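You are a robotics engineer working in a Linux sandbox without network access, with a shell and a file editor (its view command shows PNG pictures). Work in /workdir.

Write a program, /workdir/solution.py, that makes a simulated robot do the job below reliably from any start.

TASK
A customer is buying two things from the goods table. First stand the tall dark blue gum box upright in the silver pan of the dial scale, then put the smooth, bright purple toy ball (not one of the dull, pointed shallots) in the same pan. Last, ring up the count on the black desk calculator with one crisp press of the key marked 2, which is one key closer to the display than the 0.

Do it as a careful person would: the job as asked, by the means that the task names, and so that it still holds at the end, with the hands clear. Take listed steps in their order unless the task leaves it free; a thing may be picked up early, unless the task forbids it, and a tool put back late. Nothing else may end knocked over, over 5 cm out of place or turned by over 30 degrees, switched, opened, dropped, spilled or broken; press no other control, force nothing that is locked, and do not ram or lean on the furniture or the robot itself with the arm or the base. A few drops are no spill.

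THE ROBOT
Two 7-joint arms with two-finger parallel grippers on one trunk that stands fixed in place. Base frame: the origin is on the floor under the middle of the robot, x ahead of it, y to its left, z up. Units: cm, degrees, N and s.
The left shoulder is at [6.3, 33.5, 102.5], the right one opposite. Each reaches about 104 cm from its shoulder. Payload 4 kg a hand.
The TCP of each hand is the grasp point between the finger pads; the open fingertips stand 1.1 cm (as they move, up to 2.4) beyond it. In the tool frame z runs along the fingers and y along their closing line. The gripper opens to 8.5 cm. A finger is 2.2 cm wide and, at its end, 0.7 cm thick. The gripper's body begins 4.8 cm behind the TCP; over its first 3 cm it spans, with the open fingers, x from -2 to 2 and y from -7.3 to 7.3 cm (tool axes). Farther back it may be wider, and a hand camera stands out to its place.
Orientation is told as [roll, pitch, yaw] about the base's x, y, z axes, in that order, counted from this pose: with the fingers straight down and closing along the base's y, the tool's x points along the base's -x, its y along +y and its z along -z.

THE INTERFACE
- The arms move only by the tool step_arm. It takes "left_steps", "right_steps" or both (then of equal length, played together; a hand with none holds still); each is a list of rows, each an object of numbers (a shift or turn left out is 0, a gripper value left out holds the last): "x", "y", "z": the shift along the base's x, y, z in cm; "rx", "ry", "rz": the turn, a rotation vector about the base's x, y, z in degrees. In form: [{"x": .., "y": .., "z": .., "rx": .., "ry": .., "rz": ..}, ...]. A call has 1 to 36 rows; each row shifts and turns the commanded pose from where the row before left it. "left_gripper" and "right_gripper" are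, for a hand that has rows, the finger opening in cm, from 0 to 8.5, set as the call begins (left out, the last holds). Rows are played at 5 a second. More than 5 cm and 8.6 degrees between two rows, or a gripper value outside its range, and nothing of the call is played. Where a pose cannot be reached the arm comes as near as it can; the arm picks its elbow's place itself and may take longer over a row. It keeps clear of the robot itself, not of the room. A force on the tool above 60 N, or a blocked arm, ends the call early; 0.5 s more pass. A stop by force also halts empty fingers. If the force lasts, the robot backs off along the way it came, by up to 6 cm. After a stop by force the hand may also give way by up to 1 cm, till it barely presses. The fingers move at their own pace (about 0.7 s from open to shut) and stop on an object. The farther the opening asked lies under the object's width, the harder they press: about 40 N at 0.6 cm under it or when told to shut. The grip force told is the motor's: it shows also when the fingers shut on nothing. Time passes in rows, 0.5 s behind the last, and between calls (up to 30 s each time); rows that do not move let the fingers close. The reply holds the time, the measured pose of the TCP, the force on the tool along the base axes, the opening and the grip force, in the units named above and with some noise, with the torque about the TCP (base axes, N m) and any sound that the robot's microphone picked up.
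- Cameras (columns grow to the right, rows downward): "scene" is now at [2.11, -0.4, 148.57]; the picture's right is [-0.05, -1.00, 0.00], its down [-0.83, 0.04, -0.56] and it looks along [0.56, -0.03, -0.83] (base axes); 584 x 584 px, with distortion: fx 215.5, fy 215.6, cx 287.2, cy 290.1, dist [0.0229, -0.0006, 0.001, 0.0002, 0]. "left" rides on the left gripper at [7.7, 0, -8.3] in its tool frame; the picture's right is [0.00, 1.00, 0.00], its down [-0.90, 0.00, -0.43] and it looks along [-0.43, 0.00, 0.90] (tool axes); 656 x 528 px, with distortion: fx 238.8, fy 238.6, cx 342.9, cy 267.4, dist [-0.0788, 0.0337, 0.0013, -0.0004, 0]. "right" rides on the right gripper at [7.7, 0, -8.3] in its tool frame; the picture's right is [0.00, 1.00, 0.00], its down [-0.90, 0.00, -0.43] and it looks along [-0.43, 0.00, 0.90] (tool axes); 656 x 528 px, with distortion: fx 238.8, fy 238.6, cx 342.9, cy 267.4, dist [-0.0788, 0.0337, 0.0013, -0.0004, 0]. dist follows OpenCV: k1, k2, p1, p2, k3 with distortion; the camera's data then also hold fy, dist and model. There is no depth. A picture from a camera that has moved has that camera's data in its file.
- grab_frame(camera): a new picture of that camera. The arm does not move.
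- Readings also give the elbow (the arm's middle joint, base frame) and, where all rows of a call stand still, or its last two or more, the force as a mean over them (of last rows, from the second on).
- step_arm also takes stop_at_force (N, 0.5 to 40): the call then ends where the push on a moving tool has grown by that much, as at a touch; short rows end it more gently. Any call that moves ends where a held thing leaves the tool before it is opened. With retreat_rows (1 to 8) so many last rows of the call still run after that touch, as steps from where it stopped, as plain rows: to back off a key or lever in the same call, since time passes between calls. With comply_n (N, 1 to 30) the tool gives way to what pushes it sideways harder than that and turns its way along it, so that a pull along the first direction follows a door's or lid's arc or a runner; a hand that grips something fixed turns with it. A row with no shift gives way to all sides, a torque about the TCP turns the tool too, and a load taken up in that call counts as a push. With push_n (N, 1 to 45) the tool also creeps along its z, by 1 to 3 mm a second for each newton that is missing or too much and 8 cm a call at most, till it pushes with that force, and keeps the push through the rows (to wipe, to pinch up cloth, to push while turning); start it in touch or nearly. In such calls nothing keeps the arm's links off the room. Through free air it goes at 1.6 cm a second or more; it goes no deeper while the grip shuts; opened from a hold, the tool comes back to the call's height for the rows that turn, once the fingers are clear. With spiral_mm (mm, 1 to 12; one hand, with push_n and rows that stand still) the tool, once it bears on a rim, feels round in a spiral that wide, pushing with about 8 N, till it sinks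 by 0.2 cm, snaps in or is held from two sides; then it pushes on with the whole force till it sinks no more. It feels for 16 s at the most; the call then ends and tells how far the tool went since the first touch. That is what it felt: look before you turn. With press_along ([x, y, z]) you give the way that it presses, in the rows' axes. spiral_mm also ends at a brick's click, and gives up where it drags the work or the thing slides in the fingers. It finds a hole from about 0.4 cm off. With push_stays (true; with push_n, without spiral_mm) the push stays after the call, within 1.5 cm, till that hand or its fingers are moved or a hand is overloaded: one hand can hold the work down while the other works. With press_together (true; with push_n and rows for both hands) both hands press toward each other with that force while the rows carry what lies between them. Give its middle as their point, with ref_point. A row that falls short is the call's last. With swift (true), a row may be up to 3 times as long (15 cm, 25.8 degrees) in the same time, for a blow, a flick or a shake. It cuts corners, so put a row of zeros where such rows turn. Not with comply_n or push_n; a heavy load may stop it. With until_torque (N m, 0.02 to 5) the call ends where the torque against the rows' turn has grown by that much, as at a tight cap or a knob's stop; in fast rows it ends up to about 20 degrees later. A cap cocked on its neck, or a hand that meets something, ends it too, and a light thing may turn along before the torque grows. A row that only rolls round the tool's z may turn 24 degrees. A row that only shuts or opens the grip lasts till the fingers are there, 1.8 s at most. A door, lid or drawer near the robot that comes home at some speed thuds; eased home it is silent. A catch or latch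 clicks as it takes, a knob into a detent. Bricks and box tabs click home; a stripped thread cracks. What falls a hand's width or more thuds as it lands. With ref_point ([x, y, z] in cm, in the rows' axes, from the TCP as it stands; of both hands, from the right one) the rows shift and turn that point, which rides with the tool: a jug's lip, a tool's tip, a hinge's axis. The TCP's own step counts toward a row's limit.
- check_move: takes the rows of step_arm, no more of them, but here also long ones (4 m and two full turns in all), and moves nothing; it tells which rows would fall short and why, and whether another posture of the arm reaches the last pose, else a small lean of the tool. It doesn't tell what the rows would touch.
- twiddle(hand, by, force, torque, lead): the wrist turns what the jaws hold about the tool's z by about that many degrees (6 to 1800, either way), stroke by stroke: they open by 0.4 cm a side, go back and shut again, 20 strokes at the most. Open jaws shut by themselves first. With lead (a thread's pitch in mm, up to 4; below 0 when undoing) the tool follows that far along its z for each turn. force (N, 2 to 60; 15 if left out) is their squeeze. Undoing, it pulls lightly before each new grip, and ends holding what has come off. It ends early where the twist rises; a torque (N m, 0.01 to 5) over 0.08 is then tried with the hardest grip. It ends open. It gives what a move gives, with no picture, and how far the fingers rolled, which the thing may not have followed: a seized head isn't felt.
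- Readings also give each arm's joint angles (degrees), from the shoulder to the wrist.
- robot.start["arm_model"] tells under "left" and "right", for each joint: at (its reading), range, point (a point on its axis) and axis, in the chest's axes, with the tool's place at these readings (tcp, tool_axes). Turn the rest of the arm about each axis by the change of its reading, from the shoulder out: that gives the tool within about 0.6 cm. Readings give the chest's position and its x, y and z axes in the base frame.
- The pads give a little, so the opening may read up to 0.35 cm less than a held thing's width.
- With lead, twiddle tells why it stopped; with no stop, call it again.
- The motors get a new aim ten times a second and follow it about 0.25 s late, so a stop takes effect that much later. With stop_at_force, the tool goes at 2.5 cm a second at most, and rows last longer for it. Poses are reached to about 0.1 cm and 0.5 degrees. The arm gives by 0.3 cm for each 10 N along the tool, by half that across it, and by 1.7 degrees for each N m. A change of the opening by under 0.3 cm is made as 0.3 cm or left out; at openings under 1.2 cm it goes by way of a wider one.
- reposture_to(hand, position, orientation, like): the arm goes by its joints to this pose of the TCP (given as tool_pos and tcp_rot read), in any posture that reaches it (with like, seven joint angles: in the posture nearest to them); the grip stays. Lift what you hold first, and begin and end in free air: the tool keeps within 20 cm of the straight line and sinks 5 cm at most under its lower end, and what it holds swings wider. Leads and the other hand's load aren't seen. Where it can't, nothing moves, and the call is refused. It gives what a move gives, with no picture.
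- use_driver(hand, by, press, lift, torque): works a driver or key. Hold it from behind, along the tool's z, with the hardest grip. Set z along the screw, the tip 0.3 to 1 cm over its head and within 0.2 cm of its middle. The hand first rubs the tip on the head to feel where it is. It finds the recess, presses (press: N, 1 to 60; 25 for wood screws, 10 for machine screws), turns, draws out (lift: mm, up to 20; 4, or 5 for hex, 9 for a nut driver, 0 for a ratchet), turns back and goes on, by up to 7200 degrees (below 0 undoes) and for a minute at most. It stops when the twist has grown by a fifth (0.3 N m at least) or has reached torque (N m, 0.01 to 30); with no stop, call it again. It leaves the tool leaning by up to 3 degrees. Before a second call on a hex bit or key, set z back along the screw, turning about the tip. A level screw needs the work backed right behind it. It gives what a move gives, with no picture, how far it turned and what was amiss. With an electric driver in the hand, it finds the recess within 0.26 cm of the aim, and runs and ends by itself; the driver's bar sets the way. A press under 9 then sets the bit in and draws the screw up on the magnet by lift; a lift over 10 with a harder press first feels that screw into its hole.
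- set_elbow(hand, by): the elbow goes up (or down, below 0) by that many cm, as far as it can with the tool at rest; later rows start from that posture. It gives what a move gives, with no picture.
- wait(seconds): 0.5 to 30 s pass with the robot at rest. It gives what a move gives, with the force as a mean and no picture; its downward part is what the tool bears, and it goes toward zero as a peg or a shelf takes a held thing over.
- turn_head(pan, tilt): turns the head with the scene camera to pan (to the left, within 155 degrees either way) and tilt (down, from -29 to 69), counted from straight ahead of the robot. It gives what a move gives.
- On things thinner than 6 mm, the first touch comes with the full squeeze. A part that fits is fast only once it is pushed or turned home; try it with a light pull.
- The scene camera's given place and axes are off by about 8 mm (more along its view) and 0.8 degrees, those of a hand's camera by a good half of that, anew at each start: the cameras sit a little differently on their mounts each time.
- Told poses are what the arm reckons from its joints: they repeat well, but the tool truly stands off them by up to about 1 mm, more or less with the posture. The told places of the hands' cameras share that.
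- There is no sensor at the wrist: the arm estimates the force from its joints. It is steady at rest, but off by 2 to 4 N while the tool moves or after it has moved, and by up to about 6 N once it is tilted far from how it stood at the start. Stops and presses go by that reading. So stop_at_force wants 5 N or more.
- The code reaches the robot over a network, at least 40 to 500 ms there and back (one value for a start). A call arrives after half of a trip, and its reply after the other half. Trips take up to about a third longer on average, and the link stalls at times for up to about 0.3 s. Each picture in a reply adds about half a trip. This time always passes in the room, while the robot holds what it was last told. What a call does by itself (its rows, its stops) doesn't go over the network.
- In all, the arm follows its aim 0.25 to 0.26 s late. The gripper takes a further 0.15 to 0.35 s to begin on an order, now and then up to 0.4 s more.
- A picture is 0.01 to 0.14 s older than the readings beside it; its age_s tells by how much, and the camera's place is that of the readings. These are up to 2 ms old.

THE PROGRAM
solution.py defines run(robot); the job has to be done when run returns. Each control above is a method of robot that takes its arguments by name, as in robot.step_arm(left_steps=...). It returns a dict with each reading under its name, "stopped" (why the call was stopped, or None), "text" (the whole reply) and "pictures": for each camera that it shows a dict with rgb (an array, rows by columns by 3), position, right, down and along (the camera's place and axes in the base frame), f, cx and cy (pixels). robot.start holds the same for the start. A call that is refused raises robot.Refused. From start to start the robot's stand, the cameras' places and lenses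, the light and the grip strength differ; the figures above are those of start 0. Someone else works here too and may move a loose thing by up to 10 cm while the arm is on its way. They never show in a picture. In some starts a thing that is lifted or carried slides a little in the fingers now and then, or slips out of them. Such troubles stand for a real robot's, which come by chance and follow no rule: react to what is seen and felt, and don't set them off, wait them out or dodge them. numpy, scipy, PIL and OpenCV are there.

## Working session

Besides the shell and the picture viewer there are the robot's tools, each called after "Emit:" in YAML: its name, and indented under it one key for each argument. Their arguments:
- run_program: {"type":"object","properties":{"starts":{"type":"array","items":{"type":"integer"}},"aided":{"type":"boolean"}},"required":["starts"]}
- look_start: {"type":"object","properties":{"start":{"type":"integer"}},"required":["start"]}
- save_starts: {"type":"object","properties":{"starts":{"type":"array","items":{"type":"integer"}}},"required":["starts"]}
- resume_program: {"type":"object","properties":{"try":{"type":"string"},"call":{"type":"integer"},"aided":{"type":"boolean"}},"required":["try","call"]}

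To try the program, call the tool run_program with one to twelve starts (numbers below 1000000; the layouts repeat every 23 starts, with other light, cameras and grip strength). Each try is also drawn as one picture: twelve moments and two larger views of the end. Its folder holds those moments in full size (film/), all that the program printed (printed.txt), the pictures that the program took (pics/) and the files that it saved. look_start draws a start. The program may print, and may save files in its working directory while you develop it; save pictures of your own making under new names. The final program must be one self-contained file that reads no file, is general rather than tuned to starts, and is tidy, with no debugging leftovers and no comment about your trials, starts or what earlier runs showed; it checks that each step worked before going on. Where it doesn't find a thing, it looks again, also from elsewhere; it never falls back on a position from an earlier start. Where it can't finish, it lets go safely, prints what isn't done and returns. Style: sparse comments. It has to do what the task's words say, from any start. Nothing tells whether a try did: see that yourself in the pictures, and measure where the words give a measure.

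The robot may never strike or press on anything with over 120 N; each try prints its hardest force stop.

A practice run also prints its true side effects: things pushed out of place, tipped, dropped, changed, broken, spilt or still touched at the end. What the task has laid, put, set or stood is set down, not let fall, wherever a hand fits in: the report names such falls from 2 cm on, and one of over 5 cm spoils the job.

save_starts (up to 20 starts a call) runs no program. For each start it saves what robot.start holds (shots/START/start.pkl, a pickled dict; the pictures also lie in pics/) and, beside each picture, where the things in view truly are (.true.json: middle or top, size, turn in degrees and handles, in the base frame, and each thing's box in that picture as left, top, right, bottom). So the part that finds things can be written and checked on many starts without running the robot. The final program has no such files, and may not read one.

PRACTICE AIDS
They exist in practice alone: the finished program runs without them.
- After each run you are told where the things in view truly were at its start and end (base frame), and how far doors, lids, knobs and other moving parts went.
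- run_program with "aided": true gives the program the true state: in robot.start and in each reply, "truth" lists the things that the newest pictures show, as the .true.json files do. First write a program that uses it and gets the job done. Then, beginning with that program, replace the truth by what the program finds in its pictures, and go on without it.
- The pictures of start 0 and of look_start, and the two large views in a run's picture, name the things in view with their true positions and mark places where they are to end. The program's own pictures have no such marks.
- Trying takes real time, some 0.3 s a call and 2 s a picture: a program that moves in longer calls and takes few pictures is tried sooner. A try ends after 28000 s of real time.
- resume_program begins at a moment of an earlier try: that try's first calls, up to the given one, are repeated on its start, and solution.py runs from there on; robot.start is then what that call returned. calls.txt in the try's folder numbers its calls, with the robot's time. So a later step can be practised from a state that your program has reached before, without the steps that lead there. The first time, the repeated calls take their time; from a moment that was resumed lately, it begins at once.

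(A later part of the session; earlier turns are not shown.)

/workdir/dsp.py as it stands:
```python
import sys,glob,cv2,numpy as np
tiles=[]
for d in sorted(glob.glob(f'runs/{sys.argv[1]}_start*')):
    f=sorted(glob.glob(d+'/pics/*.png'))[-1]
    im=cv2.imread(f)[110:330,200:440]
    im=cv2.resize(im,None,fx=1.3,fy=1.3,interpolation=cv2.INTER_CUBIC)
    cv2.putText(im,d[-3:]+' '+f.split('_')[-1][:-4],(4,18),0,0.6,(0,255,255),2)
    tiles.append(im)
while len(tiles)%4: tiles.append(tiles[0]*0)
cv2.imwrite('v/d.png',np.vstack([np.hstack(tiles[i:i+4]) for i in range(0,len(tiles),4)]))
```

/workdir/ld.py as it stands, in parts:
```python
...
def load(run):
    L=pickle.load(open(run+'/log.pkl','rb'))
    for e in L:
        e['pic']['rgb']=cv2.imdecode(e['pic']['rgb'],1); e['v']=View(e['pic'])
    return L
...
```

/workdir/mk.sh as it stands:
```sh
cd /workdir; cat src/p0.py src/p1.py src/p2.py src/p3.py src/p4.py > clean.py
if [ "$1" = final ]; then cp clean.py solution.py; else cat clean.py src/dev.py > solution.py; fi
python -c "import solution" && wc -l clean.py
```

View /workdir/v/d.png

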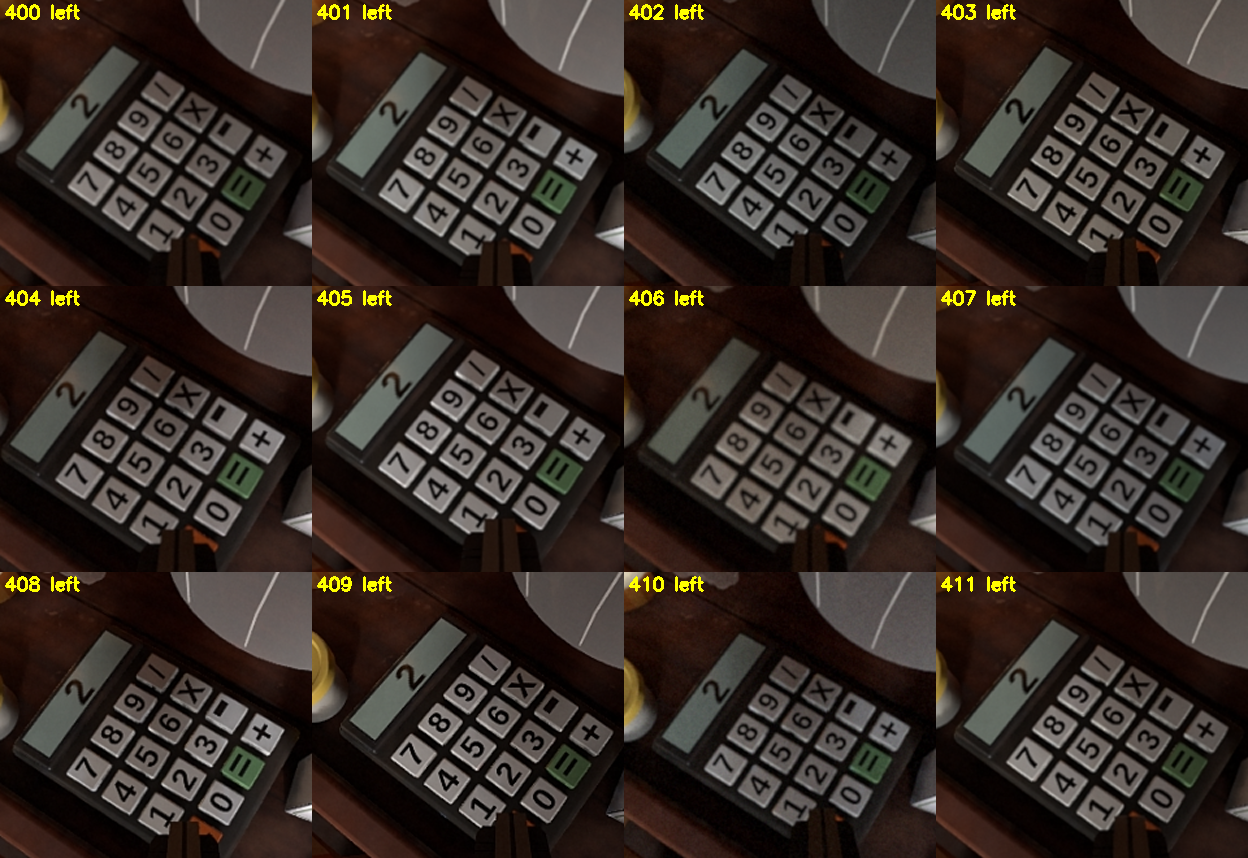

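Emit:
run_program:
  starts: [412,413,414,415,416,417,418,419,420,421,422,423]

```text
start 412: the program ran to its end; ended at 243 s after 122 calls; force stops 0; side effects: none; picture: runs/040_start412/film.png
truly, at the start (base frame, cm): mint gum box middle [81.7, -10.1, 69.7], turned -138.0 degrees; scale pan middle [70.8, -26.9, 89.7], turned -140.0 degrees; toy ball middle [55.6, -21.0, 63.2], turned -142.0 degrees; calculator two key middle [86.6, 10.3, 63.4], slid to -0.0 (shut 0.0, open 0.2)
truly, at the end (base frame, cm): mint gum box middle [71.2, -26.5, 95.6], turned -137.0 degrees; scale pan middle [70.8, -27.0, 89.6], turned -140.0 degrees; toy ball middle [66.3, -30.0, 89.0], turned -146.0 degrees; calculator two key middle [86.7, 10.3, 63.4], slid to -0.0 (shut 0.0, open 0.2); price card middle [70.8, -27.0, 87.3], its own corners [[71.1, -21.7, 87.3], [65.9, -29.1, 87.3], [70.4, -32.3, 87.3], [75.7, -25.0, 87.3]], 100% lying open; zero screw middle [76.7, -34.0, 78.4], turned to 0.0 degrees (shut -90.0, open 90.0)
truly, parts that move: calculator two key slides from 0 (shut) to 2 (open) mm: -0 at the start, -0 to -0 on the way, -0 at the end; scale needle turns from -60 (shut) to 420 (open) degrees: -0.1 at the start, -0.1 to 17.8 on the way, 11 at the end; calculator clear key slides from 0 (shut) to 2 (open) mm: -0 at the start, -0 to -0 on the way, -0 at the end; calculator one key slides from 0 (shut) to 2 (open) mm: -0 at the start, -0 to -0 on the way, -0 at the end; calculator zero key slides from 0 (shut) to 2 (open) mm: -0 at the start, -0 to -0 on the way, -0 at the end; calculator plus key slides from 0 (shut) to 2 (open) mm: -0 at the start, -0 to -0 on the way, -0 at the end; calculator equals key slides from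 0 (shut) to 2 (open) mm: -0 at the start, -0 to -0 on the way, -0 at the end; scale platform slides from -2 (shut) to 16 (open) mm: -0 at the start, -0 to -0 on the way, -0 at the end

start 413: the program ran to its end; ended at 194 s after 119 calls; force stops 0; side effects: none; picture: runs/040_start413/film.png
truly, at the start (base frame, cm): mint gum box middle [80.4, -3.0, 69.7], turned -132.0 degrees; scale pan middle [71.3, -20.9, 89.7], turned -134.0 degrees; toy ball middle [55.6, -16.6, 63.2], turned -136.0 degrees; calculator two key middle [83.2, 17.8, 63.4], slid to -0.0 (shut 0.0, open 0.2); price card middle [71.3, -20.9, 87.4], its own corners [[71.1, -15.6, 87.3], [66.6, -23.4, 87.3], [71.5, -26.2, 87.3], [75.9, -18.4, 87.3]], 100% lying open
truly, at the end (base frame, cm): mint gum box middle [71.8, -20.3, 95.6], turned -131.0 degrees; scale pan middle [71.3, -20.9, 89.6], turned -134.0 degrees; toy ball middle [67.9, -24.2, 89.0], turned -148.0 degrees; calculator two key middle [83.2, 17.8, 63.4], slid to -0.0 (shut 0.0, open 0.2); price card middle [71.2, -20.8, 87.3], its own corners [[71.0, -15.5, 87.3], [66.6, -23.4, 87.3], [71.4, -26.1, 87.3], [75.9, -18.3, 87.3]], 100% lying open
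truly, parts that move: calculator two key slides from 0 (shut) to 2 (open) mm: -0 at the start, -0 to -0 on the way, -0 at the end; scale needle turns from -60 (shut) to 420 (open) degrees: -0.1 at the start, -0.1 to 16.5 on the way, 11 at the end; calculator clear key slides from 0 (shut) to 2 (open) mm: -0 at the start, -0 to -0 on the way, -0 at the end; calculator zero key slides from 0 (shut) to 2 (open) mm: -0 at the start, -0 to -0 on the way, -0 at the end; calculator one key slides from 0 (shut) to 2 (open) mm: -0 at the start, -0 to -0 on the way, -0 at the end; calculator plus key slides from 0 (shut) to 2 (open) mm: -0 at the start, -0 to -0 on the way, -0 at the end; calculator equals key slides from 0 (shut) to 2 (open) mm: -0 at the start, -0 to -0 on the way, -0 at the end; scale platform slides from -2 (shut) to 16 (open) mm: -0 at the start, -0 to -0 on the way, -0 at the end

start 414: the program ran to its end; ended at 222 s after 124 calls; force stops 0; side effects: none; picture: runs/040_start414/film.png
truly, at the start (base frame, cm): mint gum box middle [82.4, -4.3, 69.7], turned -130.0 degrees; scale pan middle [73.8, -22.4, 89.7], turned -132.0 degrees; toy ball middle [58.0, -18.5, 63.2], turned -134.0 degrees; calculator two key middle [84.6, 16.6, 63.4], slid to -0.0 (shut 0.0, open 0.2)
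truly, at the end (base frame, cm): mint gum box middle [74.2, -22.0, 95.6], turned -129.0 degrees; scale pan middle [73.8, -22.4, 89.6], turned -132.0 degrees; toy ball middle [70.1, -27.3, 89.0], turned -152.0 degrees; calculator two key middle [84.6, 16.6, 63.4], slid to -0.0 (shut 0.0, open 0.2); price card middle [73.8, -22.5, 87.3], its own corners [[73.5, -17.2, 87.3], [69.2, -25.1, 87.3], [74.1, -27.7, 87.3], [78.4, -19.8, 87.3]], 100% lying open
truly, parts that move: calculator two key slides from 0 (shut) to 2 (open) mm: -0 at the start, -0 to -0 on the way, -0 at the end; scale needle turns from -60 (shut) to 420 (open) degrees: -0.1 at the start, -0.1 to 14.8 on the way, 11 at the end; calculator clear key slides from 0 (shut) to 2 (open) mm: -0 at the start, -0 to -0 on the way, -0 at the end; calculator zero key slides from 0 (shut) to 2 (open) mm: -0 at the start, -0 to -0 on the way, -0 at the end; calculator one key slides from 0 (shut) to 2 (open) mm: -0 at the start, -0 to -0 on the way, -0 at the end; calculator plus key slides from 0 (shut) to 2 (open) mm: -0 at the start, -0 to -0 on the way, -0 at the end; calculator equals key slides from 0 (shut) to 2 (open) mm: -0 at the start, -0 to -0 on the way, -0 at the end; scale platform slides from -2 (shut) to 16 (open) mm: -0 at the start, -0 to -0 on the way, -0 at the end

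start 415: the program ran to its end; ended at 346 s after 177 calls; force stops 0; side effects: none; picture: runs/040_start415/film.png
truly, at the start (base frame, cm): mint gum box middle [79.9, -3.7, 69.7], turned -131.0 degrees; scale pan middle [71.1, -21.8, 89.7], turned -133.0 degrees; toy ball middle [55.4, -17.7, 63.2], turned -135.0 degrees; calculator two key middle [82.3, 17.1, 63.4], slid to -0.0 (shut 0.0, open 0.2)
truly, at the end (base frame, cm): mint gum box middle [71.5, -21.3, 95.6], turned -130.0 degrees; scale pan middle [71.1, -21.8, 89.6], turned -133.0 degrees; toy ball middle [67.4, -24.8, 89.0], turned -141.0 degrees; calculator two key middle [82.3, 17.1, 63.4], slid to -0.0 (shut 0.0, open 0.2); price card middle [71.0, -21.7, 87.3], its own corners [[70.8, -16.4, 87.3], [66.4, -24.3, 87.3], [71.3, -27.0, 87.3], [75.7, -19.1, 87.3]], 100% lying open
truly, parts that move: calculator two key slides from 0 (shut) to 2 (open) mm: -0 at the start, -0 to -0 on the way, -0 at the end; scale needle turns from -60 (shut) to 420 (open) degrees: -0.1 at the start, -0.1 to 16.1 on the way, 11 at the end; calculator clear key slides from 0 (shut) to 2 (open) mm: -0 at the start, -0 to -0 on the way, -0 at the end; calculator zero key slides from 0 (shut) to 2 (open) mm: -0 at the start, -0 to -0 on the way, -0 at the end; calculator one key slides from 0 (shut) to 2 (open) mm: -0 at the start, -0 to -0 on the way, -0 at the end; calculator equals key slides from 0 (shut) to 2 (open) mm: -0 at the start, -0 to -0 on the way, -0 at the end; calculator plus key slides from 0 (shut) to 2 (open) mm: -0 at the start, -0 to -0 on the way, -0 at the end; scale platform slides from -2 (shut) to 16 (open) mm: -0 at the start, -0 to -0 on the way, -0 at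 the end

start 416: the program ran to its end; ended at 476 s after 235 calls; force stops 0; side effects: gum box tipped; soap carton was pushed out of place; gum box was dropped, not set down; mint gum box was let fall 8 cm into its place; picture: runs/040_start416/film.png
truly, at the start (base frame, cm): mint gum box middle [82.3, -2.1, 69.7], turned -133.0 degrees; scale pan middle [72.9, -19.8, 89.7], turned -135.0 degrees; toy ball middle [57.4, -15.2, 63.2], turned -137.0 degrees; calculator two key middle [85.5, 18.6, 63.4], slid to -0.0 (shut 0.0, open 0.2)
truly, at the end (base frame, cm): mint gum box middle [80.1, -0.7, 66.0], turned -156.0 degrees; scale pan middle [72.9, -19.8, 89.7], turned -135.0 degrees; toy ball middle [57.4, -15.2, 63.2], turned -137.0 degrees; calculator two key middle [85.5, 18.6, 63.4], slid to -0.0 (shut 0.0, open 0.2); price card middle [72.9, -19.8, 87.4], its own corners [[72.8, -14.5, 87.3], [68.2, -22.2, 87.3], [73.1, -25.1, 87.3], [77.7, -17.4, 87.3]], 100% lying open
truly, parts that move: calculator two key slides from 0 (shut) to 2 (open) mm: -0 at the start, -0 to -0 on the way, -0 at the end; scale needle turns from -60 (shut) to 420 (open) degrees: -0.1 at the start, -0.1 to -0.1 on the way, -0.1 at the end; calculator clear key slides from 0 (shut) to 2 (open) mm: -0 at the start, -0 to -0 on the way, -0 at the end; calculator zero key slides from 0 (shut) to 2 (open) mm: -0 at the start, -0 to -0 on the way, -0 at the end; calculator equals key slides from 0 (shut) to 2 (open) mm: -0 at the start, -0 to -0 on the way, -0 at the end; calculator plus key slides from 0 (shut) to 2 (open) mm: -0 at the start, -0 to -0 on the way, -0 at the end; scale platform slides from -2 (shut) to 16 (open) mm: -0 at the start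, -0 to -0 on the way, -0 at the end
Stopped: cannot find the gum box. Not done: stand the gum box in the pan; put the toy ball in the pan; press the 2 once.

start 417: the program ran to its end; ended at 225 s after 122 calls; force stops 0; side effects: none; picture: runs/040_start417/film.png
truly, at the start (base frame, cm): mint gum box middle [82.3, 5.5, 69.7], turned -125.0 degrees; scale pan middle [75.5, -13.4, 89.7], turned -127.0 degrees; toy ball middle [59.5, -11.1, 63.2], turned -129.0 degrees; calculator two key middle [82.5, 26.5, 63.4], slid to -0.0 (shut 0.0, open 0.2); price card middle [75.5, -13.4, 87.4], its own corners [[74.7, -8.2, 87.3], [71.2, -16.5, 87.3], [76.4, -18.6, 87.3], [79.9, -10.3, 87.3]], 100% lying open
truly, at the end (base frame, cm): mint gum box middle [75.9, -12.9, 95.6], turned -121.0 degrees; scale pan middle [75.6, -13.4, 89.6], turned -127.0 degrees; toy ball middle [72.9, -17.5, 89.0], turned -135.0 degrees; calculator two key middle [82.5, 26.5, 63.4], slid to -0.0 (shut 0.0, open 0.2)
truly, parts that move: calculator two key slides from 0 (shut) to 2 (open) mm: -0 at the start, -0 to -0 on the way, -0 at the end; scale needle turns from -60 (shut) to 420 (open) degrees: -0.1 at the start, -0.1 to 17.5 on the way, 11 at the end; calculator plus key slides from 0 (shut) to 2 (open) mm: -0 at the start, -0 to -0 on the way, -0 at the end; scale platform slides from -2 (shut) to 16 (open) mm: -0 at the start, -0 to -0 on the way, -0 at the end; calculator equals key slides from 0 (shut) to 2 (open) mm: -0 at the start, -0 to -0 on the way, -0 at the end; calculator zero key slides from 0 (shut) to 2 (open) mm: -0 at the start, -0 to -0 on the way, -0 at the end; zero screw turns from -90 (shut) to 90 (open) degrees: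 -0 at the start, -0 to -0 on the way, -0 at the end; salt heap slides from -77 (shut) to 6 (open) mm: -0.1 at the start, -0.1 to -0.1 on the way, -0.1 at the end

start 418: the program ran to its end; ended at 267 s after 121 calls; force stops 0; side effects: none; picture: runs/040_start418/film.png
truly, at the start (base frame, cm): mint gum box middle [79.8, 2.5, 69.7], turned -127.0 degrees; scale pan middle [72.2, -16.1, 89.7], turned -129.0 degrees; toy ball middle [56.3, -13.1, 63.2], turned -131.0 degrees; calculator two key middle [80.9, 23.4, 63.4], slid to -0.0 (shut 0.0, open 0.2)
truly, at the end (base frame, cm): mint gum box middle [72.5, -15.8, 95.6], turned -128.0 degrees; scale pan middle [72.2, -16.1, 89.6], turned -129.0 degrees; toy ball middle [69.1, -19.5, 89.0], turned -142.0 degrees; calculator two key middle [80.9, 23.4, 63.4], slid to -0.0 (shut 0.0, open 0.2)
truly, parts that move: calculator two key slides from 0 (shut) to 2 (open) mm: -0 at the start, -0 to -0 on the way, -0 at the end; scale needle turns from -60 (shut) to 420 (open) degrees: -0.1 at the start, -0.1 to 16.3 on the way, 11.1 at the end; calculator zero key slides from 0 (shut) to 2 (open) mm: -0 at the start, -0 to -0 on the way, -0 at the end; calculator plus key slides from 0 (shut) to 2 (open) mm: -0 at the start, -0 to -0 on the way, -0 at the end; calculator equals key slides from 0 (shut) to 2 (open) mm: -0 at the start, -0 to -0 on the way, -0 at the end; scale platform slides from -2 (shut) to 16 (open) mm: -0 at the start, -0 to -0 on the way, -0 at the end; zero screw turns from -90 (shut) to 90 (open) degrees: -0 at the start, -0 to -0 on the way, -0 at the end; salt heap slides from -77 (shut) to 6 (open) mm: -0.1 at the start, -0.1 to -0.1 on the way, -0.1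 at the end

start 419: the program ran to its end; ended at 221 s after 121 calls; force stops 0; side effects: none; picture: runs/040_start419/film.png
truly, at the start (base frame, cm): mint gum box middle [80.5, 0.8, 69.7], turned -129.0 degrees; scale pan middle [72.4, -17.6, 89.7], turned -131.0 degrees; toy ball middle [56.6, -14.2, 63.2], turned -133.0 degrees; calculator two key middle [82.2, 21.6, 63.4], slid to -0.0 (shut 0.0, open 0.2); price card middle [72.4, -17.6, 87.4], its own corners [[71.9, -12.3, 87.3], [67.9, -20.4, 87.3], [72.9, -22.9, 87.3], [76.9, -14.8, 87.3]], 100% lying open
truly, at the end (base frame, cm): mint gum box middle [73.0, -17.0, 95.6], turned -129.0 degrees; scale pan middle [72.4, -17.6, 89.6], turned -131.0 degrees; toy ball middle [69.1, -20.8, 89.0], turned -144.0 degrees; calculator two key middle [82.2, 21.6, 63.4], slid to -0.0 (shut 0.0, open 0.2); price card middle [72.4, -17.6, 87.3], its own corners [[72.0, -12.3, 87.3], [67.9, -20.4, 87.3], [72.9, -22.9, 87.3], [77.0, -14.9, 87.3]], 100% lying open
truly, parts that move: calculator two key slides from 0 (shut) to 2 (open) mm: -0 at the start, -0 to -0 on the way, -0 at the end; scale needle turns from -60 (shut) to 420 (open) degrees: -0.1 at the start, -0.1 to 16.5 on the way, 11 at the end; calculator clear key slides from 0 (shut) to 2 (open) mm: -0 at the start, -0 to -0 on the way, -0 at the end; calculator zero key slides from 0 (shut) to 2 (open) mm: -0 at the start, -0 to -0 on the way, -0 at the end; calculator plus key slides from 0 (shut) to 2 (open) mm: -0 at the start, -0 to -0 on the way, -0 at the end; calculator equals key slides from 0 (shut) to 2 (open) mm: -0 at the start, -0 to -0 on the way, -0 at the end; scale platform slides from -2 (shut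) to 16 (open) mm: -0 at the start, -0 to -0 on the way, -0 at the end; zero screw turns from -90 (shut) to 90 (open) degrees: -0 at the start, -0 to -0 on the way, -0 at the end

start 420: the program ran to its end; ended at 308 s after 177 calls; force stops 0; side effects: none; picture: runs/040_start420/film.png
truly, at the start (base frame, cm): mint gum box middle [83.7, 3.9, 69.7], turned -125.0 degrees; scale pan middle [76.6, -14.9, 89.7], turned -127.0 degrees; toy ball middle [60.6, -12.3, 63.2], turned -129.0 degrees; calculator two key middle [84.2, 24.8, 63.4], slid to -0.0 (shut 0.0, open 0.2)
truly, at the end (base frame, cm): mint gum box middle [77.1, -14.4, 95.6], turned -126.0 degrees; scale pan middle [76.6, -14.9, 89.6], turned -127.0 degrees; toy ball middle [73.2, -18.0, 89.0], turned -140.0 degrees; calculator two key middle [84.2, 24.8, 63.4], slid to -0.0 (shut 0.0, open 0.2)
truly, parts that move: calculator two key slides from 0 (shut) to 2 (open) mm: -0 at the start, -0 to -0 on the way, -0 at the end; scale needle turns from -60 (shut) to 420 (open) degrees: -0.1 at the start, -0.1 to 17.8 on the way, 11 at the end; calculator clear key slides from 0 (shut) to 2 (open) mm: -0 at the start, -0 to -0 on the way, -0 at the end; calculator plus key slides from 0 (shut) to 2 (open) mm: -0 at the start, -0 to -0 on the way, -0 at the end; calculator equals key slides from 0 (shut) to 2 (open) mm: -0 at the start, -0 to -0 on the way, -0 at the end; scale platform slides from -2 (shut) to 16 (open) mm: -0 at the start, -0 to -0 on the way, -0 at the end; calculator zero key slides from 0 (shut) to 2 (open) mm: -0 at the start, -0 to -0 on the way, -0 at the end; calculator minus key slides from 0 (shut) to 2 (open) mm: -0 at the start, -0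 to -0 on the way, -0 at the end

start 421: the program ran to its end; ended at 228 s after 123 calls; force stops 0; side effects: none; picture: runs/040_start421/film.png
truly, at the start (base frame, cm): mint gum box middle [77.8, -8.0, 69.7], turned -135.0 degrees; scale pan middle [67.6, -25.3, 89.7], turned -137.0 degrees; toy ball middle [52.3, -20.0, 63.2], turned -139.0 degrees; calculator two key middle [82.0, 12.6, 63.4], slid to -0.0 (shut 0.0, open 0.2)
truly, at the end (base frame, cm): mint gum box middle [68.3, -24.6, 95.6], turned -136.0 degrees; scale pan middle [67.6, -25.3, 89.6], turned -137.0 degrees; toy ball middle [64.6, -27.9, 89.0], turned -144.0 degrees; calculator two key middle [82.0, 12.6, 63.4], slid to -0.0 (shut 0.0, open 0.2); price card middle [67.6, -25.2, 87.3], its own corners [[67.8, -19.9, 87.3], [62.8, -27.5, 87.3], [67.5, -30.5, 87.3], [72.4, -23.0, 87.3]], 100% lying open; zero screw middle [73.9, -32.0, 78.4], turned to -0.0 degrees (shut -90.0, open 90.0)
truly, parts that move: calculator two key slides from 0 (shut) to 2 (open) mm: -0 at the start, -0 to -0 on the way, -0 at the end; scale needle turns from -60 (shut) to 420 (open) degrees: -0.1 at the start, -0.1 to 16.6 on the way, 11 at the end; calculator clear key slides from 0 (shut) to 2 (open) mm: -0 at the start, -0 to -0 on the way, -0 at the end; calculator one key slides from 0 (shut) to 2 (open) mm: -0 at the start, -0 to -0 on the way, -0 at the end; calculator zero key slides from 0 (shut) to 2 (open) mm: -0 at the start, -0 to -0 on the way, -0 at the end; calculator four key slides from 0 (shut) to 2 (open) mm: -0 at the start, -0 to -0 on the way, -0 at the end; calculator equals key slides from 0 (shut) to 2 (open) mm: -0 at the start, -0 to -0 on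 the way, -0 at the end; calculator plus key slides from 0 (shut) to 2 (open) mm: -0 at the start, -0 to -0 on the way, -0 at the end

start 422: the program ran to its end; ended at 224 s after 124 calls; force stops 0; side effects: none; picture: runs/040_start422/film.png
truly, at the start (base frame, cm): mint gum box middle [82.9, -6.3, 69.7], turned -136.0 degrees; scale pan middle [72.5, -23.4, 89.7], turned -138.0 degrees; toy ball middle [57.2, -18.0, 63.2], turned -140.0 degrees; calculator two key middle [87.3, 14.2, 63.4], slid to -0.0 (shut 0.0, open 0.2); price card middle [72.5, -23.4, 87.4], its own corners [[72.7, -18.2, 87.3], [67.6, -25.6, 87.3], [72.3, -28.7, 87.3], [77.3, -21.3, 87.3]], 100% lying open
truly, at the end (base frame, cm): mint gum box middle [73.1, -22.9, 95.6], turned -135.0 degrees; scale pan middle [72.5, -23.4, 89.6], turned -138.0 degrees; toy ball middle [68.0, -27.9, 89.0], turned -168.0 degrees; calculator two key middle [87.3, 14.2, 63.4], slid to -0.0 (shut 0.0, open 0.2); price card middle [72.4, -23.4, 87.3], its own corners [[72.6, -18.1, 87.3], [67.6, -25.5, 87.3], [72.2, -28.7, 87.3], [77.3, -21.2, 87.3]], 100% lying open
truly, parts that move: calculator two key slides from 0 (shut) to 2 (open) mm: -0 at the start, -0 to -0 on the way, -0 at the end; scale needle turns from -60 (shut) to 420 (open) degrees: -0.1 at the start, -0.1 to 17.6 on the way, 11 at the end; calculator clear key slides from 0 (shut) to 2 (open) mm: -0 at the start, -0 to -0 on the way, -0 at the end; calculator zero key slides from 0 (shut) to 2 (open) mm: -0 at the start, -0 to -0 on the way, -0 at the end; calculator plus key slides from 0 (shut) to 2 (open) mm: -0 at the start, -0 to -0 on the way, -0 at the end; calculator equals key slides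 from 0 (shut) to 2 (open) mm: -0 at the start, -0 to -0 on the way, -0 at the end; scale platform slides from -2 (shut) to 16 (open) mm: -0 at the start, -0 to -0 on the way, -0 at the end; zero screw turns from -90 (shut) to 90 (open) degrees: -0 at the start, -0 to -0 on the way, -0 at the end

start 423: the program ran to its end; ended at 242 s after 124 calls; force stops 0; side effects: none; picture: runs/040_start423/film.png
truly, at the start (base frame, cm): mint gum box middle [84.8, -8.8, 69.7], turned -135.0 degrees; scale pan middle [74.6, -26.1, 89.7], turned -137.0 degrees; toy ball middle [59.3, -20.9, 63.2], turned -139.0 degrees; calculator two key middle [88.9, 11.7, 63.4], slid to -0.0 (shut 0.0, open 0.2); price card middle [74.6, -26.1, 87.4], its own corners [[74.8, -20.8, 87.3], [69.8, -28.4, 87.3], [74.5, -31.4, 87.3], [79.5, -23.9, 87.3]], 100% lying open
truly, at the end (base frame, cm): mint gum box middle [75.2, -25.9, 95.6], turned -132.0 degrees; scale pan middle [74.7, -26.1, 89.6], turned -137.0 degrees; toy ball middle [71.9, -29.1, 89.0], turned -146.0 degrees; calculator two key middle [88.9, 11.7, 63.4], slid to -0.0 (shut 0.0, open 0.2); price card middle [74.6, -26.1, 87.3], its own corners [[74.8, -20.8, 87.3], [69.8, -28.3, 87.3], [74.5, -31.4, 87.3], [79.4, -23.9, 87.3]], 100% lying open
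truly, parts that move: calculator two key slides from 0 (shut) to 2 (open) mm: -0 at the start, -0 to -0 on the way, -0 at the end; scale needle turns from -60 (shut) to 420 (open) degrees: -0.1 at the start, -0.1 to 17.8 on the way, 11 at the end; calculator clear key slides from 0 (shut) to 2 (open) mm: -0 at the start, -0 to -0 on the way, -0 at the end; calculator plus key slides from 0 (shut) to 2 (open) mm: -0 at the start, -0 to -0 on the way, -0 at the end; scale platform slides from -2 (shut) to 16 (open) mm: -0 at the start, -0 to -0 on the way, -0 at the end; calculator equals key slides from 0 (shut) to 2 (open) mm: -0 at the start, -0 to -0 on the way, -0 at the end; calculator zero key slides from 0 (shut) to 2 (open) mm: -0 at the start, -0 to -0 on the way, -0 at the end; calculator three key slides from 0 (shut) to 2 (open) mm: -0 at the start, -0 to -0 on the way, -0 at the end
```

```bash
cd /workdir && sed -n 48,135p runs/040_start416/calls.txt | awk '{printf "%s:%s:%s ", $1,$2,substr($4,1,5)} END{print ""}'; python - <<'E'
import json,glob
for f in sorted(glob.glob('/workdir/runs/040_start416/pics/*_left.json'))[10:80]:
    d=json.load(open(f))
    print(f.split('/')[-1][:3],[round(x,1) for x in d['position']],end=' | ')
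E
ls; cat src/dev.py
```

```text
48:93.2:check 49:95.1:step_ 50:98.8:step_ 51:99.2:grab_ 52:104.3:step_ 53:106.9:step_ 54:110.5:step_ 55:112.3:step_ 56:116.4:step_ 57:119.2:repos 58:121.5:step_ 59:122.0:check 60:124.4:step_ 61:124.9:grab_ 62:125.5:check 63:127.0:step_ 64:127.4:grab_ 65:128.1:check 66:129.6:step_ 67:130.0:grab_ 68:130.7:check 69:132.6:step_ 70:133.1:grab_ 71:133.7:check 72:135.6:step_ 73:136.0:grab_ 74:136.6:check 75:138.3:step_ 76:138.7:grab_ 77:139.4:check 78:140.9:step_ 79:141.3:grab_ 80:144.9:step_ 81:146.1:step_ 82:151.1:repos 83:152.9:step_ 84:153.4:check 85:157.2:step_ 86:157.6:grab_ 87:158.2:check 88:159.9:step_ 89:160.3:grab_ 90:161.0:check 91:163.7:step_ 92:164.1:grab_ 93:164.7:check 94:167.7:step_ 95:168.0:grab_ 96:168.7:check 97:170.7:step_ 98:171.2:grab_ 99:190.8:step_ 100:196.9:repos 101:197.6:check 102:199.5:step_ 103:203.7:step_ 104:204.1:grab_ 105:210.0:step_ 106:212.7:step_ 107:216.1:step_ 108:218.1:step_ 109:222.7:step_ 110:224.8:step_ 111:225.3:check 112:228.1:step_ 113:228.5:grab_ 114:229.2:check 115:230.9:step_ 116:231.3:grab_ 117:232.0:check 118:233.5:step_ 119:233.9:grab_ 120:234.6:check 121:236.5:step_ 122:236.8:grab_ 123:237.5:check 124:239.2:step_ 125:239.6:grab_ 126:240.2:check 127:242.1:step_ 128:242.5:grab_ 129:243.2:check 130:244.8:step_ 131:245.2:grab_ 132:248.9:step_ 133:250.8:step_ 134:251.3:check 135:254.7:step_ 
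112 [61.8, -10.1, 120.1] | 115 [72.4, 8.4, 117.8] | 119 [59.5, 22.7, 119.7] | 127 [75.0, 7.1, 92.5] | 163 [45.9, 12.5, 123.4] | 166 [50.6, 6.3, 120.5] | 169 [64.8, -1.0, 121.0] | 172 [75.4, 17.3, 119.1] | 175 [62.3, 31.6, 120.7] | 208 [44.9, 8.3, 121.5] | 211 [49.6, 2.3, 118.5] | 214 [63.9, -5.0, 119.2] | 217 [74.3, 13.3, 116.9] | 221 [61.5, 27.8, 118.8] | 255 [42.9, 3.4, 122.4] | 258 [47.7, -2.6, 119.6] | 261 [61.7, -10.1, 120.0] | 264 [72.3, 8.4, 118.0] | 267 [59.4, 22.6, 119.7] | a.txt
b.txt
base_aided.py
cal.py
clean.py
collect.py
crop.py
d1.py
dsp.py
e1.py
e10.py
e2.py
e3.py
e4.py
e5.py
e6.py
e7.py
e8.py
e9.py
ed.py
exp_k.py
exp_t.py
explore_base.py
f1.py
f2.py
f3.py
f4.py
f5.py
g1.py
geo.py
good_027.py
good_031.py
good_036.py
good_037.py
good_038.py
he.py
jl.py
jm.py
kd.py
ld.py
lib.py
lst.py
m1.py
m2.py
m3.py
m4.py
m5.py
mk.sh
mont.py
pics
rd.py
rp.py
runs
s2.sh
shots
sl.py
sm.py
solution.py
src
st.py
start0
summ.sh
t1.py
t10.py
t11.py
t12.py
t13.py
t14.py
t15.py
t16.py
t17.py
t18.py
t19.py
t2.py
t20.py
t21.py
t22.py
t23.py
t24.py
t25.py
t2b.py
t3.py
t30.py
t31.py
t32.py
t33.py
t4.py
t5.py
t6.py
t7.py
t8.py
t9.py
tb.py
tc.py
td.py
te.py
tf.py
tf2.py
tp.py
tq.py
tr.py
v


import pickle as _pk, time as _tm
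_run = run
def _f(a): return np.array2string(np.asarray(a,float),precision=1,suppress_small=True,max_line_width=300).replace('  ',' ')
def run(robot):
    out = open('out.txt','w'); rec = []; TR = {}
    def P(*a): print(*a,file=out,flush=True)
    def pack(r):
        r = dict(r); r['pictures'] = {c: dict(p, rgb=cv2.imencode('.png',p['rgb'])[1]) for c,p in r.get('pictures',{}).items()}
        for t in r.get('truth',[]): TR[t['name']] = t
        return r
    class Rec:
        Refused = robot.Refused; start = robot.start
        def __getattr__(s, name):
            def call(**kw):
                r = getattr(robot,name)(**kw); rec.append((name,kw,pack(r)))
                if name == 'step_arm':
                    h = 'left' if 'left_steps' in kw else 'right'
                    P('  m',h[0],len(kw[h+'_steps']),_f(r[h+'_tool_pos']),np.int32(r[h+'_joint angles']),r[h+'_grip_width'],r[h+'_grip_force'],'t',r['clock'],(r['stopped'] or '')[:75],*[l for l in r['text'].split('\n') if 'heard' in l or 'reach' in l])
                if name == 'reposture_to': P('U',kw['hand'],np.int32(r[kw['hand']+'_joint angles']),r['stopped'])
                if name == 'check_move' and 'short' in r['text']: P('  c',r['text'][:200].replace('\n',' '))
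                return r
            return call
    rec.append(('start',{},pack(robot.start)))
    names = {'Box':'mint gum box','Ball':'toy ball','Keypad':'calculator two key','Pan':'scale pan'}
    fit = Thing.fit
    def spy(s, views, guess, spread, **kw):
        p, r = fit(s, views, guess, spread, **kw); t = TR.get(names.get(type(s).__name__))
        if tuple(spread) != tuple(s.spread): P('F',type(s).__name__,len(views),'%.2f'%r,_f(p.place),'tilt %.0f'%np.degrees(np.arccos(min(1,abs(p.axes[2,2])))),*(('err',_f(p.place-t['centre']),t.get('tilt')) if t else ()))
        return p, r
    Thing.fit = spy
    adopt = Thing.adopt
    def spy2(s, p, r):
        if s.pose is None or r < s.enough: P('A',type(s).__name__,'%.2f'%r,p and _f(p.place))
        return adopt(s,p,r)
    Thing.adopt = spy2
    ranked = Obstacles.ranked
    def spy3(s, options, spheres, *n):
        options = list(options); o = ranked(s, options, spheres, *n)
        P('R',len(options),len(o),*[(h,_f(p.place),'az %.0f tilt %.0f'%(azimuth_of(p.axes[:,2]),np.degrees(np.arccos(-p.axes[2,2]))),_f(w),'gap %.2f'%s.gaps(p,spheres[:80]).min()) for h,p,w,_ in o[:1]])
        return o
    Obstacles.ranked = spy3
    locate = Job.locate
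    def spy4(s, things, *a):
        P('LOCATE',[t.name for t in things]); return locate(s, things, *a)
    Job.locate = spy4
    digits = Keypad.display; seen = []
    def spy5(s, view):
        d = digits(s, view); seen.append(d)
        down, right = np.mgrid[1.5:-1.5:-0.06, -5:5:0.06]
        cv2.imwrite('disp%d.png'%len(seen), read(view.rgb, *view.project(s.pose.points(DISPLAY_MIDDLE + np.stack([right, down, 0*down], -1))))[...,::-1])
        P('D', d)
        return d
    Keypad.display = spy5
    mab = Job.map_around_ball
    def spy6(s):
        n = len(s.cloud); mab(s); _pk.dump((n,s.cloud,s.table,[tuple(t.pose) for t in (s.pan,s.box,s.ball)],s.pan.radius,s.pan.depth), open('map%d.pkl'%len(rec),'wb'))
    Job.map_around_ball = spy6
    Setback.__init__ = lambda s, m: P('S', m)
    try: _run(Rec())
    finally:
        Thing.fit, Thing.adopt, Obstacles.ranked, Job.locate, Keypad.display = fit, adopt, ranked, locate, digits
        Job.map_around_ball = mab
        _pk.dump(rec, open('rec.pkl','wb'))
```

View /workdir/runs/040_start416/film.png

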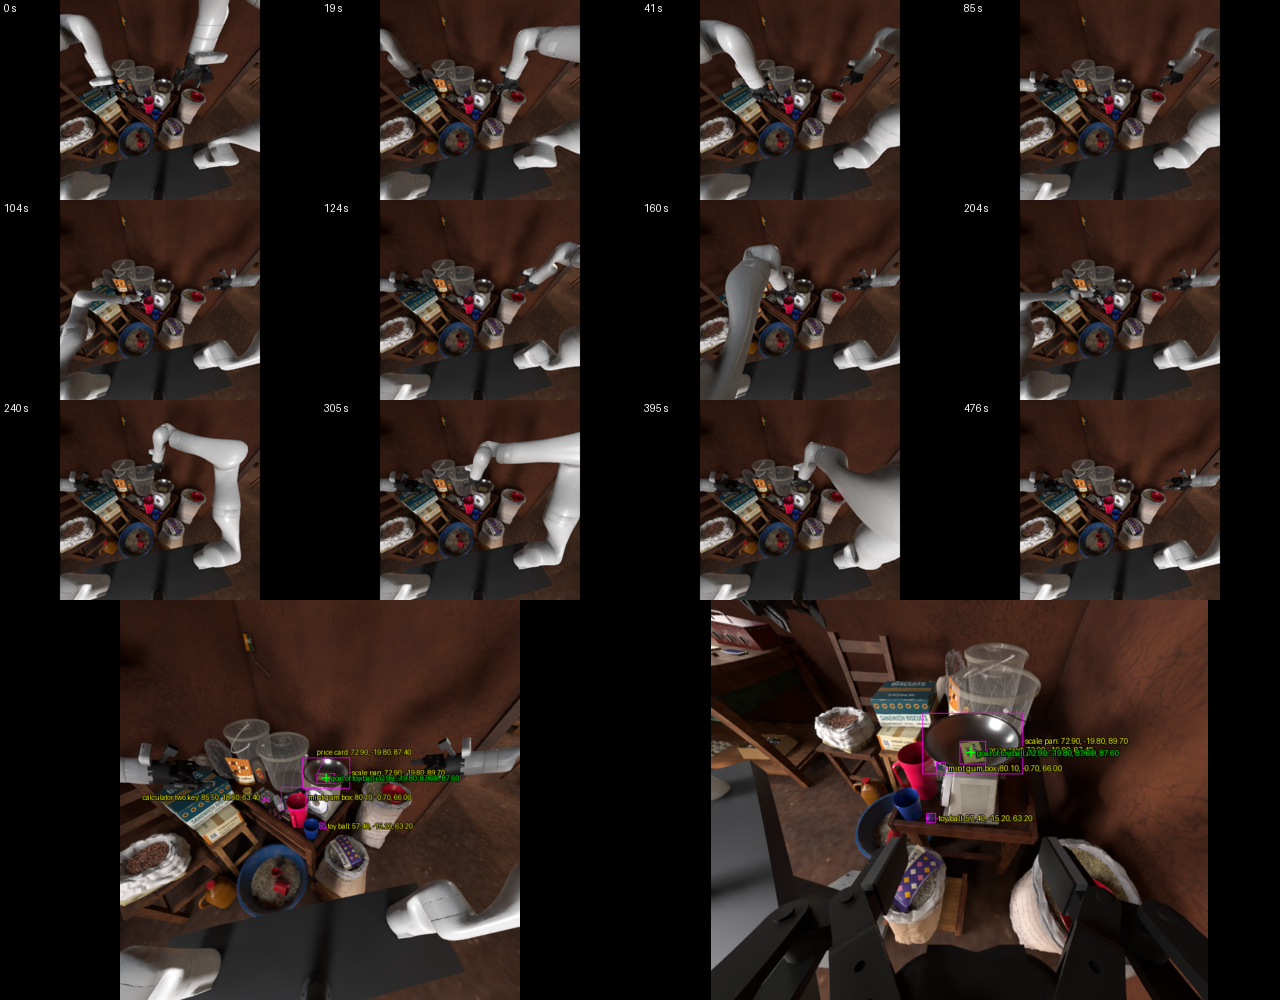

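```bash
cd /workdir && python dsp.py 040 && cp v/d.png v/d040.png && sh mk.sh && cat s2.sh sl.py
```

```text
1247 clean.py
export OMP_NUM_THREADS=1 OPENBLAS_NUM_THREADS=1; python sm.py $1 all 2>&1 | sed 's/<U [a-z]* \[[^]]*\] None>/U/g; s/ Box\.[0-9]*//g; s/ Pan\.[0-9]*//g; s/ Key\.99//g; s/ \[[lr] z\(9\|7[89]\|80\|66\)[^]]*\]//g; s/ Bal\.[67][0-9]//g'
import sys,glob,re,numpy as np
for d in sorted(glob.glob('runs/%s_*'%sys.argv[1])):
    tool={}; o=[]; w=[]; bw=[]
    for l in open(d+'/out.txt'):
        m=re.match(r'  m (\w) \d+ \[(.*?)\] \[(.*?)\] (\S+) (\S+)',l)
        if m:
            tool=np.array(m[2].split(),float); g=float(m[4])
            if 4.5<g<5 and float(m[5])>3: w.append(float(m[5]))
            if 3<g<3.6: bw.append((g,float(m[5])))
        m=re.match(r'F Box 2 \S+ \[(.*?)\] tilt (\d+)',l)
        if m and 4.5<g<5: o.append(((np.array(m[1].split(),float)-tool)[2],int(m[2])))
    o=np.array(o); bw=np.array(bw)
    if len(o) and len(bw) and (np.ptp(o[:,0])>0.45 or o[:,1].max()>2 or o[:,0].min()<-3.3 or np.ptp(bw[:,0])>.09): print(d[5:],o[:,0].round(1),o[:,1],'F',min(w),'ball',bw.min(0),bw.max(0))
```

Emit:
run_program:
  starts: [416,415,420]
  aided: true

```text
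start 416: the program ran to its end; ended at 369 s after 178 calls; force stops 0; side effects: none; picture: runs/041_start416/film.png
truly, at the start (base frame, cm): mint gum box middle [82.3, -2.1, 69.7], turned -133.0 degrees; scale pan middle [72.9, -19.8, 89.7], turned -135.0 degrees; toy ball middle [57.4, -15.2, 63.2], turned -137.0 degrees; calculator two key middle [85.5, 18.6, 63.4], slid to -0.0 (shut 0.0, open 0.2)
truly, at the end (base frame, cm): mint gum box middle [73.4, -19.3, 95.6], turned -134.0 degrees; scale pan middle [73.0, -19.8, 89.6], turned -135.0 degrees; toy ball middle [69.3, -23.4, 89.0], turned -150.0 degrees; calculator two key middle [85.5, 18.6, 63.4], slid to -0.0 (shut 0.0, open 0.2); price card middle [72.9, -19.7, 87.3], its own corners [[72.9, -14.4, 87.3], [68.2, -22.2, 87.3], [73.0, -25.0, 87.3], [77.7, -17.3, 87.3]], 100% lying open
truly, parts that move: calculator two key slides from 0 (shut) to 2 (open) mm: -0 at the start, -0 to -0 on the way, -0 at the end; scale needle turns from -60 (shut) to 420 (open) degrees: -0.1 at the start, -0.1 to 18.1 on the way, 11 at the end; calculator clear key slides from 0 (shut) to 2 (open) mm: -0 at the start, -0 to -0 on the way, -0 at the end; calculator zero key slides from 0 (shut) to 2 (open) mm: -0 at the start, -0 to -0 on the way, -0 at the end; calculator equals key slides from 0 (shut) to 2 (open) mm: -0 at the start, -0 to -0 on the way, -0 at the end; calculator plus key slides from 0 (shut) to 2 (open) mm: -0 at the start, -0 to -0 on the way, -0 at the end; scale platform slides from -2 (shut) to 16 (open) mm: -0 at the start, -0 to -0 on the way, -0 at the end; calculator minus key slides from 0 (shut) to 2 (open) mm: -0 at the start, -0 to -0 on the way, -0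 at the end

start 415: the program ran to its end; ended at 247 s after 123 calls; force stops 0; side effects: none; picture: runs/041_start415/film.png
truly, at the start (base frame, cm): mint gum box middle [79.9, -3.7, 69.7], turned -131.0 degrees; scale pan middle [71.1, -21.8, 89.7], turned -133.0 degrees; toy ball middle [55.4, -17.7, 63.2], turned -135.0 degrees; calculator two key middle [82.3, 17.1, 63.4], slid to -0.0 (shut 0.0, open 0.2)
truly, at the end (base frame, cm): mint gum box middle [71.6, -21.3, 95.6], turned -130.0 degrees; scale pan middle [71.1, -21.8, 89.6], turned -133.0 degrees; toy ball middle [67.8, -25.8, 89.0], turned -138.0 degrees; calculator two key middle [82.3, 17.1, 63.4], slid to -0.0 (shut 0.0, open 0.2); price card middle [71.0, -21.8, 87.3], its own corners [[70.8, -16.5, 87.3], [66.4, -24.4, 87.3], [71.3, -27.1, 87.3], [75.7, -19.2, 87.3]], 100% lying open
truly, parts that move: calculator two key slides from 0 (shut) to 2 (open) mm: -0 at the start, -0 to -0 on the way, -0 at the end; scale needle turns from -60 (shut) to 420 (open) degrees: -0.1 at the start, -0.1 to 17.1 on the way, 11 at the end; calculator clear key slides from 0 (shut) to 2 (open) mm: -0 at the start, -0 to -0 on the way, -0 at the end; calculator zero key slides from 0 (shut) to 2 (open) mm: -0 at the start, -0 to -0 on the way, -0 at the end; calculator one key slides from 0 (shut) to 2 (open) mm: -0 at the start, -0 to -0 on the way, -0 at the end; calculator plus key slides from 0 (shut) to 2 (open) mm: -0 at the start, -0 to -0 on the way, -0 at the end; calculator equals key slides from 0 (shut) to 2 (open) mm: -0 at the start, -0 to -0 on the way, -0 at the end; scale platform slides from -2 (shut) to 16 (open) mm: -0 at the start, -0 to -0 on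 the way, -0 at the end

start 420: the program ran to its end; ended at 222 s after 126 calls; force stops 0; side effects: none; picture: runs/041_start420/film.png
truly, at the start (base frame, cm): mint gum box middle [83.7, 3.9, 69.7], turned -125.0 degrees; scale pan middle [76.6, -14.9, 89.7], turned -127.0 degrees; toy ball middle [60.6, -12.3, 63.2], turned -129.0 degrees; calculator two key middle [84.2, 24.8, 63.4], slid to -0.0 (shut 0.0, open 0.2)
truly, at the end (base frame, cm): mint gum box middle [77.1, -14.3, 95.6], turned -123.0 degrees; scale pan middle [76.6, -14.9, 89.6], turned -127.0 degrees; toy ball middle [74.2, -18.4, 89.0], turned -125.0 degrees; calculator two key middle [84.2, 24.8, 63.4], slid to -0.0 (shut 0.0, open 0.2)
truly, parts that move: calculator two key slides from 0 (shut) to 2 (open) mm: -0 at the start, -0 to -0 on the way, -0 at the end; scale needle turns from -60 (shut) to 420 (open) degrees: -0.1 at the start, -0.1 to 16.3 on the way, 11 at the end; calculator clear key slides from 0 (shut) to 2 (open) mm: -0 at the start, -0 to -0 on the way, -0 at the end; calculator plus key slides from 0 (shut) to 2 (open) mm: -0 at the start, -0 to -0 on the way, -0 at the end; scale platform slides from -2 (shut) to 16 (open) mm: -0 at the start, -0 to -0 on the way, -0 at the end; calculator zero key slides from 0 (shut) to 2 (open) mm: -0 at the start, -0 to -0 on the way, -0 at the end; calculator minus key slides from 0 (shut) to 2 (open) mm: -0 at the start, -0 to -0 on the way, -0 at the end; calculator three key slides from 0 (shut) to 2 (open) mm: -0 at the start, -0 to -0 on the way, -0 at the end
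```

```bash
cd /workdir && sh mk.sh final; grep -n -A16 '^R 36\|^R 27\|^R 54' runs/041_start416/out.txt | cut -c1-210 | head -50; for s in 415 420; do sed -n 48,68p runs/040_start$s/calls.txt | awk '{printf "%s:%s:%s ", $1,$2,substr($4,1,5)} END{print ""}'; done
```

```text
1247 clean.py
28:R 54 8 ('left', '[79.5 0.5 72.7]', 'az -41 tilt 56', '[-0.8 0.7 8.5]', 'gap 0.41')
29-R 9 3 ('left', '[ 70.8 -16.9 98.4]', 'az -41 tilt 56', '[0. 0. 4.]', 'gap 0.00')
30-  m l 3 [ 56. 28. 110.] [-68  56 -86  92  -1  51  72] 7.04 0.1 t 96.4 
31-  m l 13 [78.8 1.2 81.2] [ -6  68 -41  81  -6  -9  52] 7.04 0.0 t 100.0 
32-F Box 1 0.98 [82.2 -1.9 69.9] tilt 0 err [-0.1 0.2 0.2] 0
33-F Box 1 1.00 [82.3 -1.9 69.7] tilt 0 err [-0.  0.2 -0. ] 0
34-  m l 19 [79.7 0.4 72.3] [ -5  80 -43  74   1 -11  54] 7.04 0.2 t 105.4 
35-  m l 3 [79.7 0.5 72.4] [ -6  80 -43  74   1 -10  55] 4.72 14.1 t 107.5 
36-  m l 5 [78.9 1.8 79.4] [ -7  71 -42  80  -1  -8  52] 4.72 17.3 t 111.1 
37-F Box 2 0.44 [81.7 -0.9 73.7] tilt 1 err [ 0.1 0. -0.3] 0
38-F Box 2 0.44 [81.7 -0.9 73.7] tilt 1 err [ 0.1 0. -0.3] 0
39-F Box 2 0.44 [81.7 -0.9 73.7] tilt 1 err [ 0.1 0. -0.3] 0
40-  m l 36 [79.5 1.3 75.1] [ -7  77 -44  77   0 -10  55] 4.72 17.6 t 119.0 stopped in row 26 (left hand): the force on the tool changed by as much as 
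41-  m l 3 [79.6 1.4 75.2] [ -7  77 -43  77   0 -10  55] 7.0 0.1 t 120.8 
42-S the gum box slides in the fingers
43-  m l 17 [ 56.  27.9 110. ] [-68  56 -87  92   0  51  70] 7.0 0.1 t 125.5 
44-U left [-63  41 -62  92 -30  58  96] None
--
66:R 54 8 ('left', '[79.4 1.5 72.7]', 'az -44 tilt 56', '[-0.7 0.7 8.5]', 'gap 0.77')
67-R 9 3 ('left', '[ 70.9 -16.8 98.5]', 'az -44 tilt 56', '[0. 0. 4.]', 'gap 0.00')
68-  m l 3 [ 56. 28. 110.] [-63  40 -61  92 -31  58  97] 7.0 0.1 t 211.3 
69-  m l 13 [78.8 2.2 81.2] [-12  73 -51  80 -35  -8  92] 7.0 0.0 t 214.9 
70-F Box 1 1.00 [82.1 -1.1 70. ] tilt 0 err [-0.1 0.2 0.3] 0
71-F Box 1 1.04 [82.1 -1.1 69.6] tilt 0 err [-0.1 0.2 -0.1] 0
72-  m l 19 [79.6 1.1 72.3] [-11  86 -55  74 -28 -12  95] 7.0 0.1 t 220.4 
73-  m l 3 [79.7 1.2 72.3] [-11  86 -55  74 -28 -12  95] 4.72 16.3 t 222.3 
74-  m l 5 [78.6 2.8 79.4] [-12  75 -52  81 -35 -11  94] 4.72 16.6 t 225.6 
75-F Box 2 0.41 [81.5 0.2 76.5] tilt 3 err [ 0.2 -0.1 -0.4] 0
76-F Box 2 0.41 [81.5 0.2 76.5] tilt 2 err [ 0.2 -0.1 -0.4] 0
77-F Box 2 0.22 [81.2 0.3 72.8] tilt 2 err [-0.1 0. -4.1] 0
78-  m l 20 [ 69.8  7.8 107.6] [ -8  28 -27  92 -49  18  74] 4.72 17.1 t 233.4 
79-F Box 2 0.57 [ 72.3  5.4 104.4] tilt 5 err [-0.  0. -0.2] 4
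80-F Box 2 0.57 [ 72.3  5.4 104.4] tilt 5 err [-0.  0. -0.2] 4
81-F Box 2 0.57 [ 72.3  5.4 104.4] tilt 5 err [-0.  0. -0.2] 4
82-  m l 13 [ 70.8 -16.6 107.2] [ 30  39  -6  75 -44   8  51] 4.72 16.1 t 238.7 
48:88.6:check 49:90.5:step_ 50:95.3:step_ 51:95.6:grab_ 52:100.7:step_ 53:103.0:step_ 54:107.2:step_ 55:107.5:grab_ 56:107.9:grab_ 57:113.4:step_ 58:115.4:step_ 59:120.9:step_ 60:125.4:repos 61:127.7:step_ 62:128.1:check 63:130.4:step_ 64:130.7:grab_ 65:131.2:check 66:132.6:step_ 67:132.9:grab_ 68:133.4:check 
48:76.5:check 49:78.1:step_ 50:82.2:step_ 51:82.3:grab_ 52:86.9:step_ 53:89.2:step_ 54:92.4:step_ 55:92.5:grab_ 56:92.6:grab_ 57:98.1:step_ 58:99.7:step_ 59:103.8:step_ 60:105.7:step_ 61:105.9:check 62:108.1:step_ 63:108.2:grab_ 64:108.4:check 65:109.6:step_ 66:109.7:grab_ 67:109.9:check 68:111.0:step_ 
```

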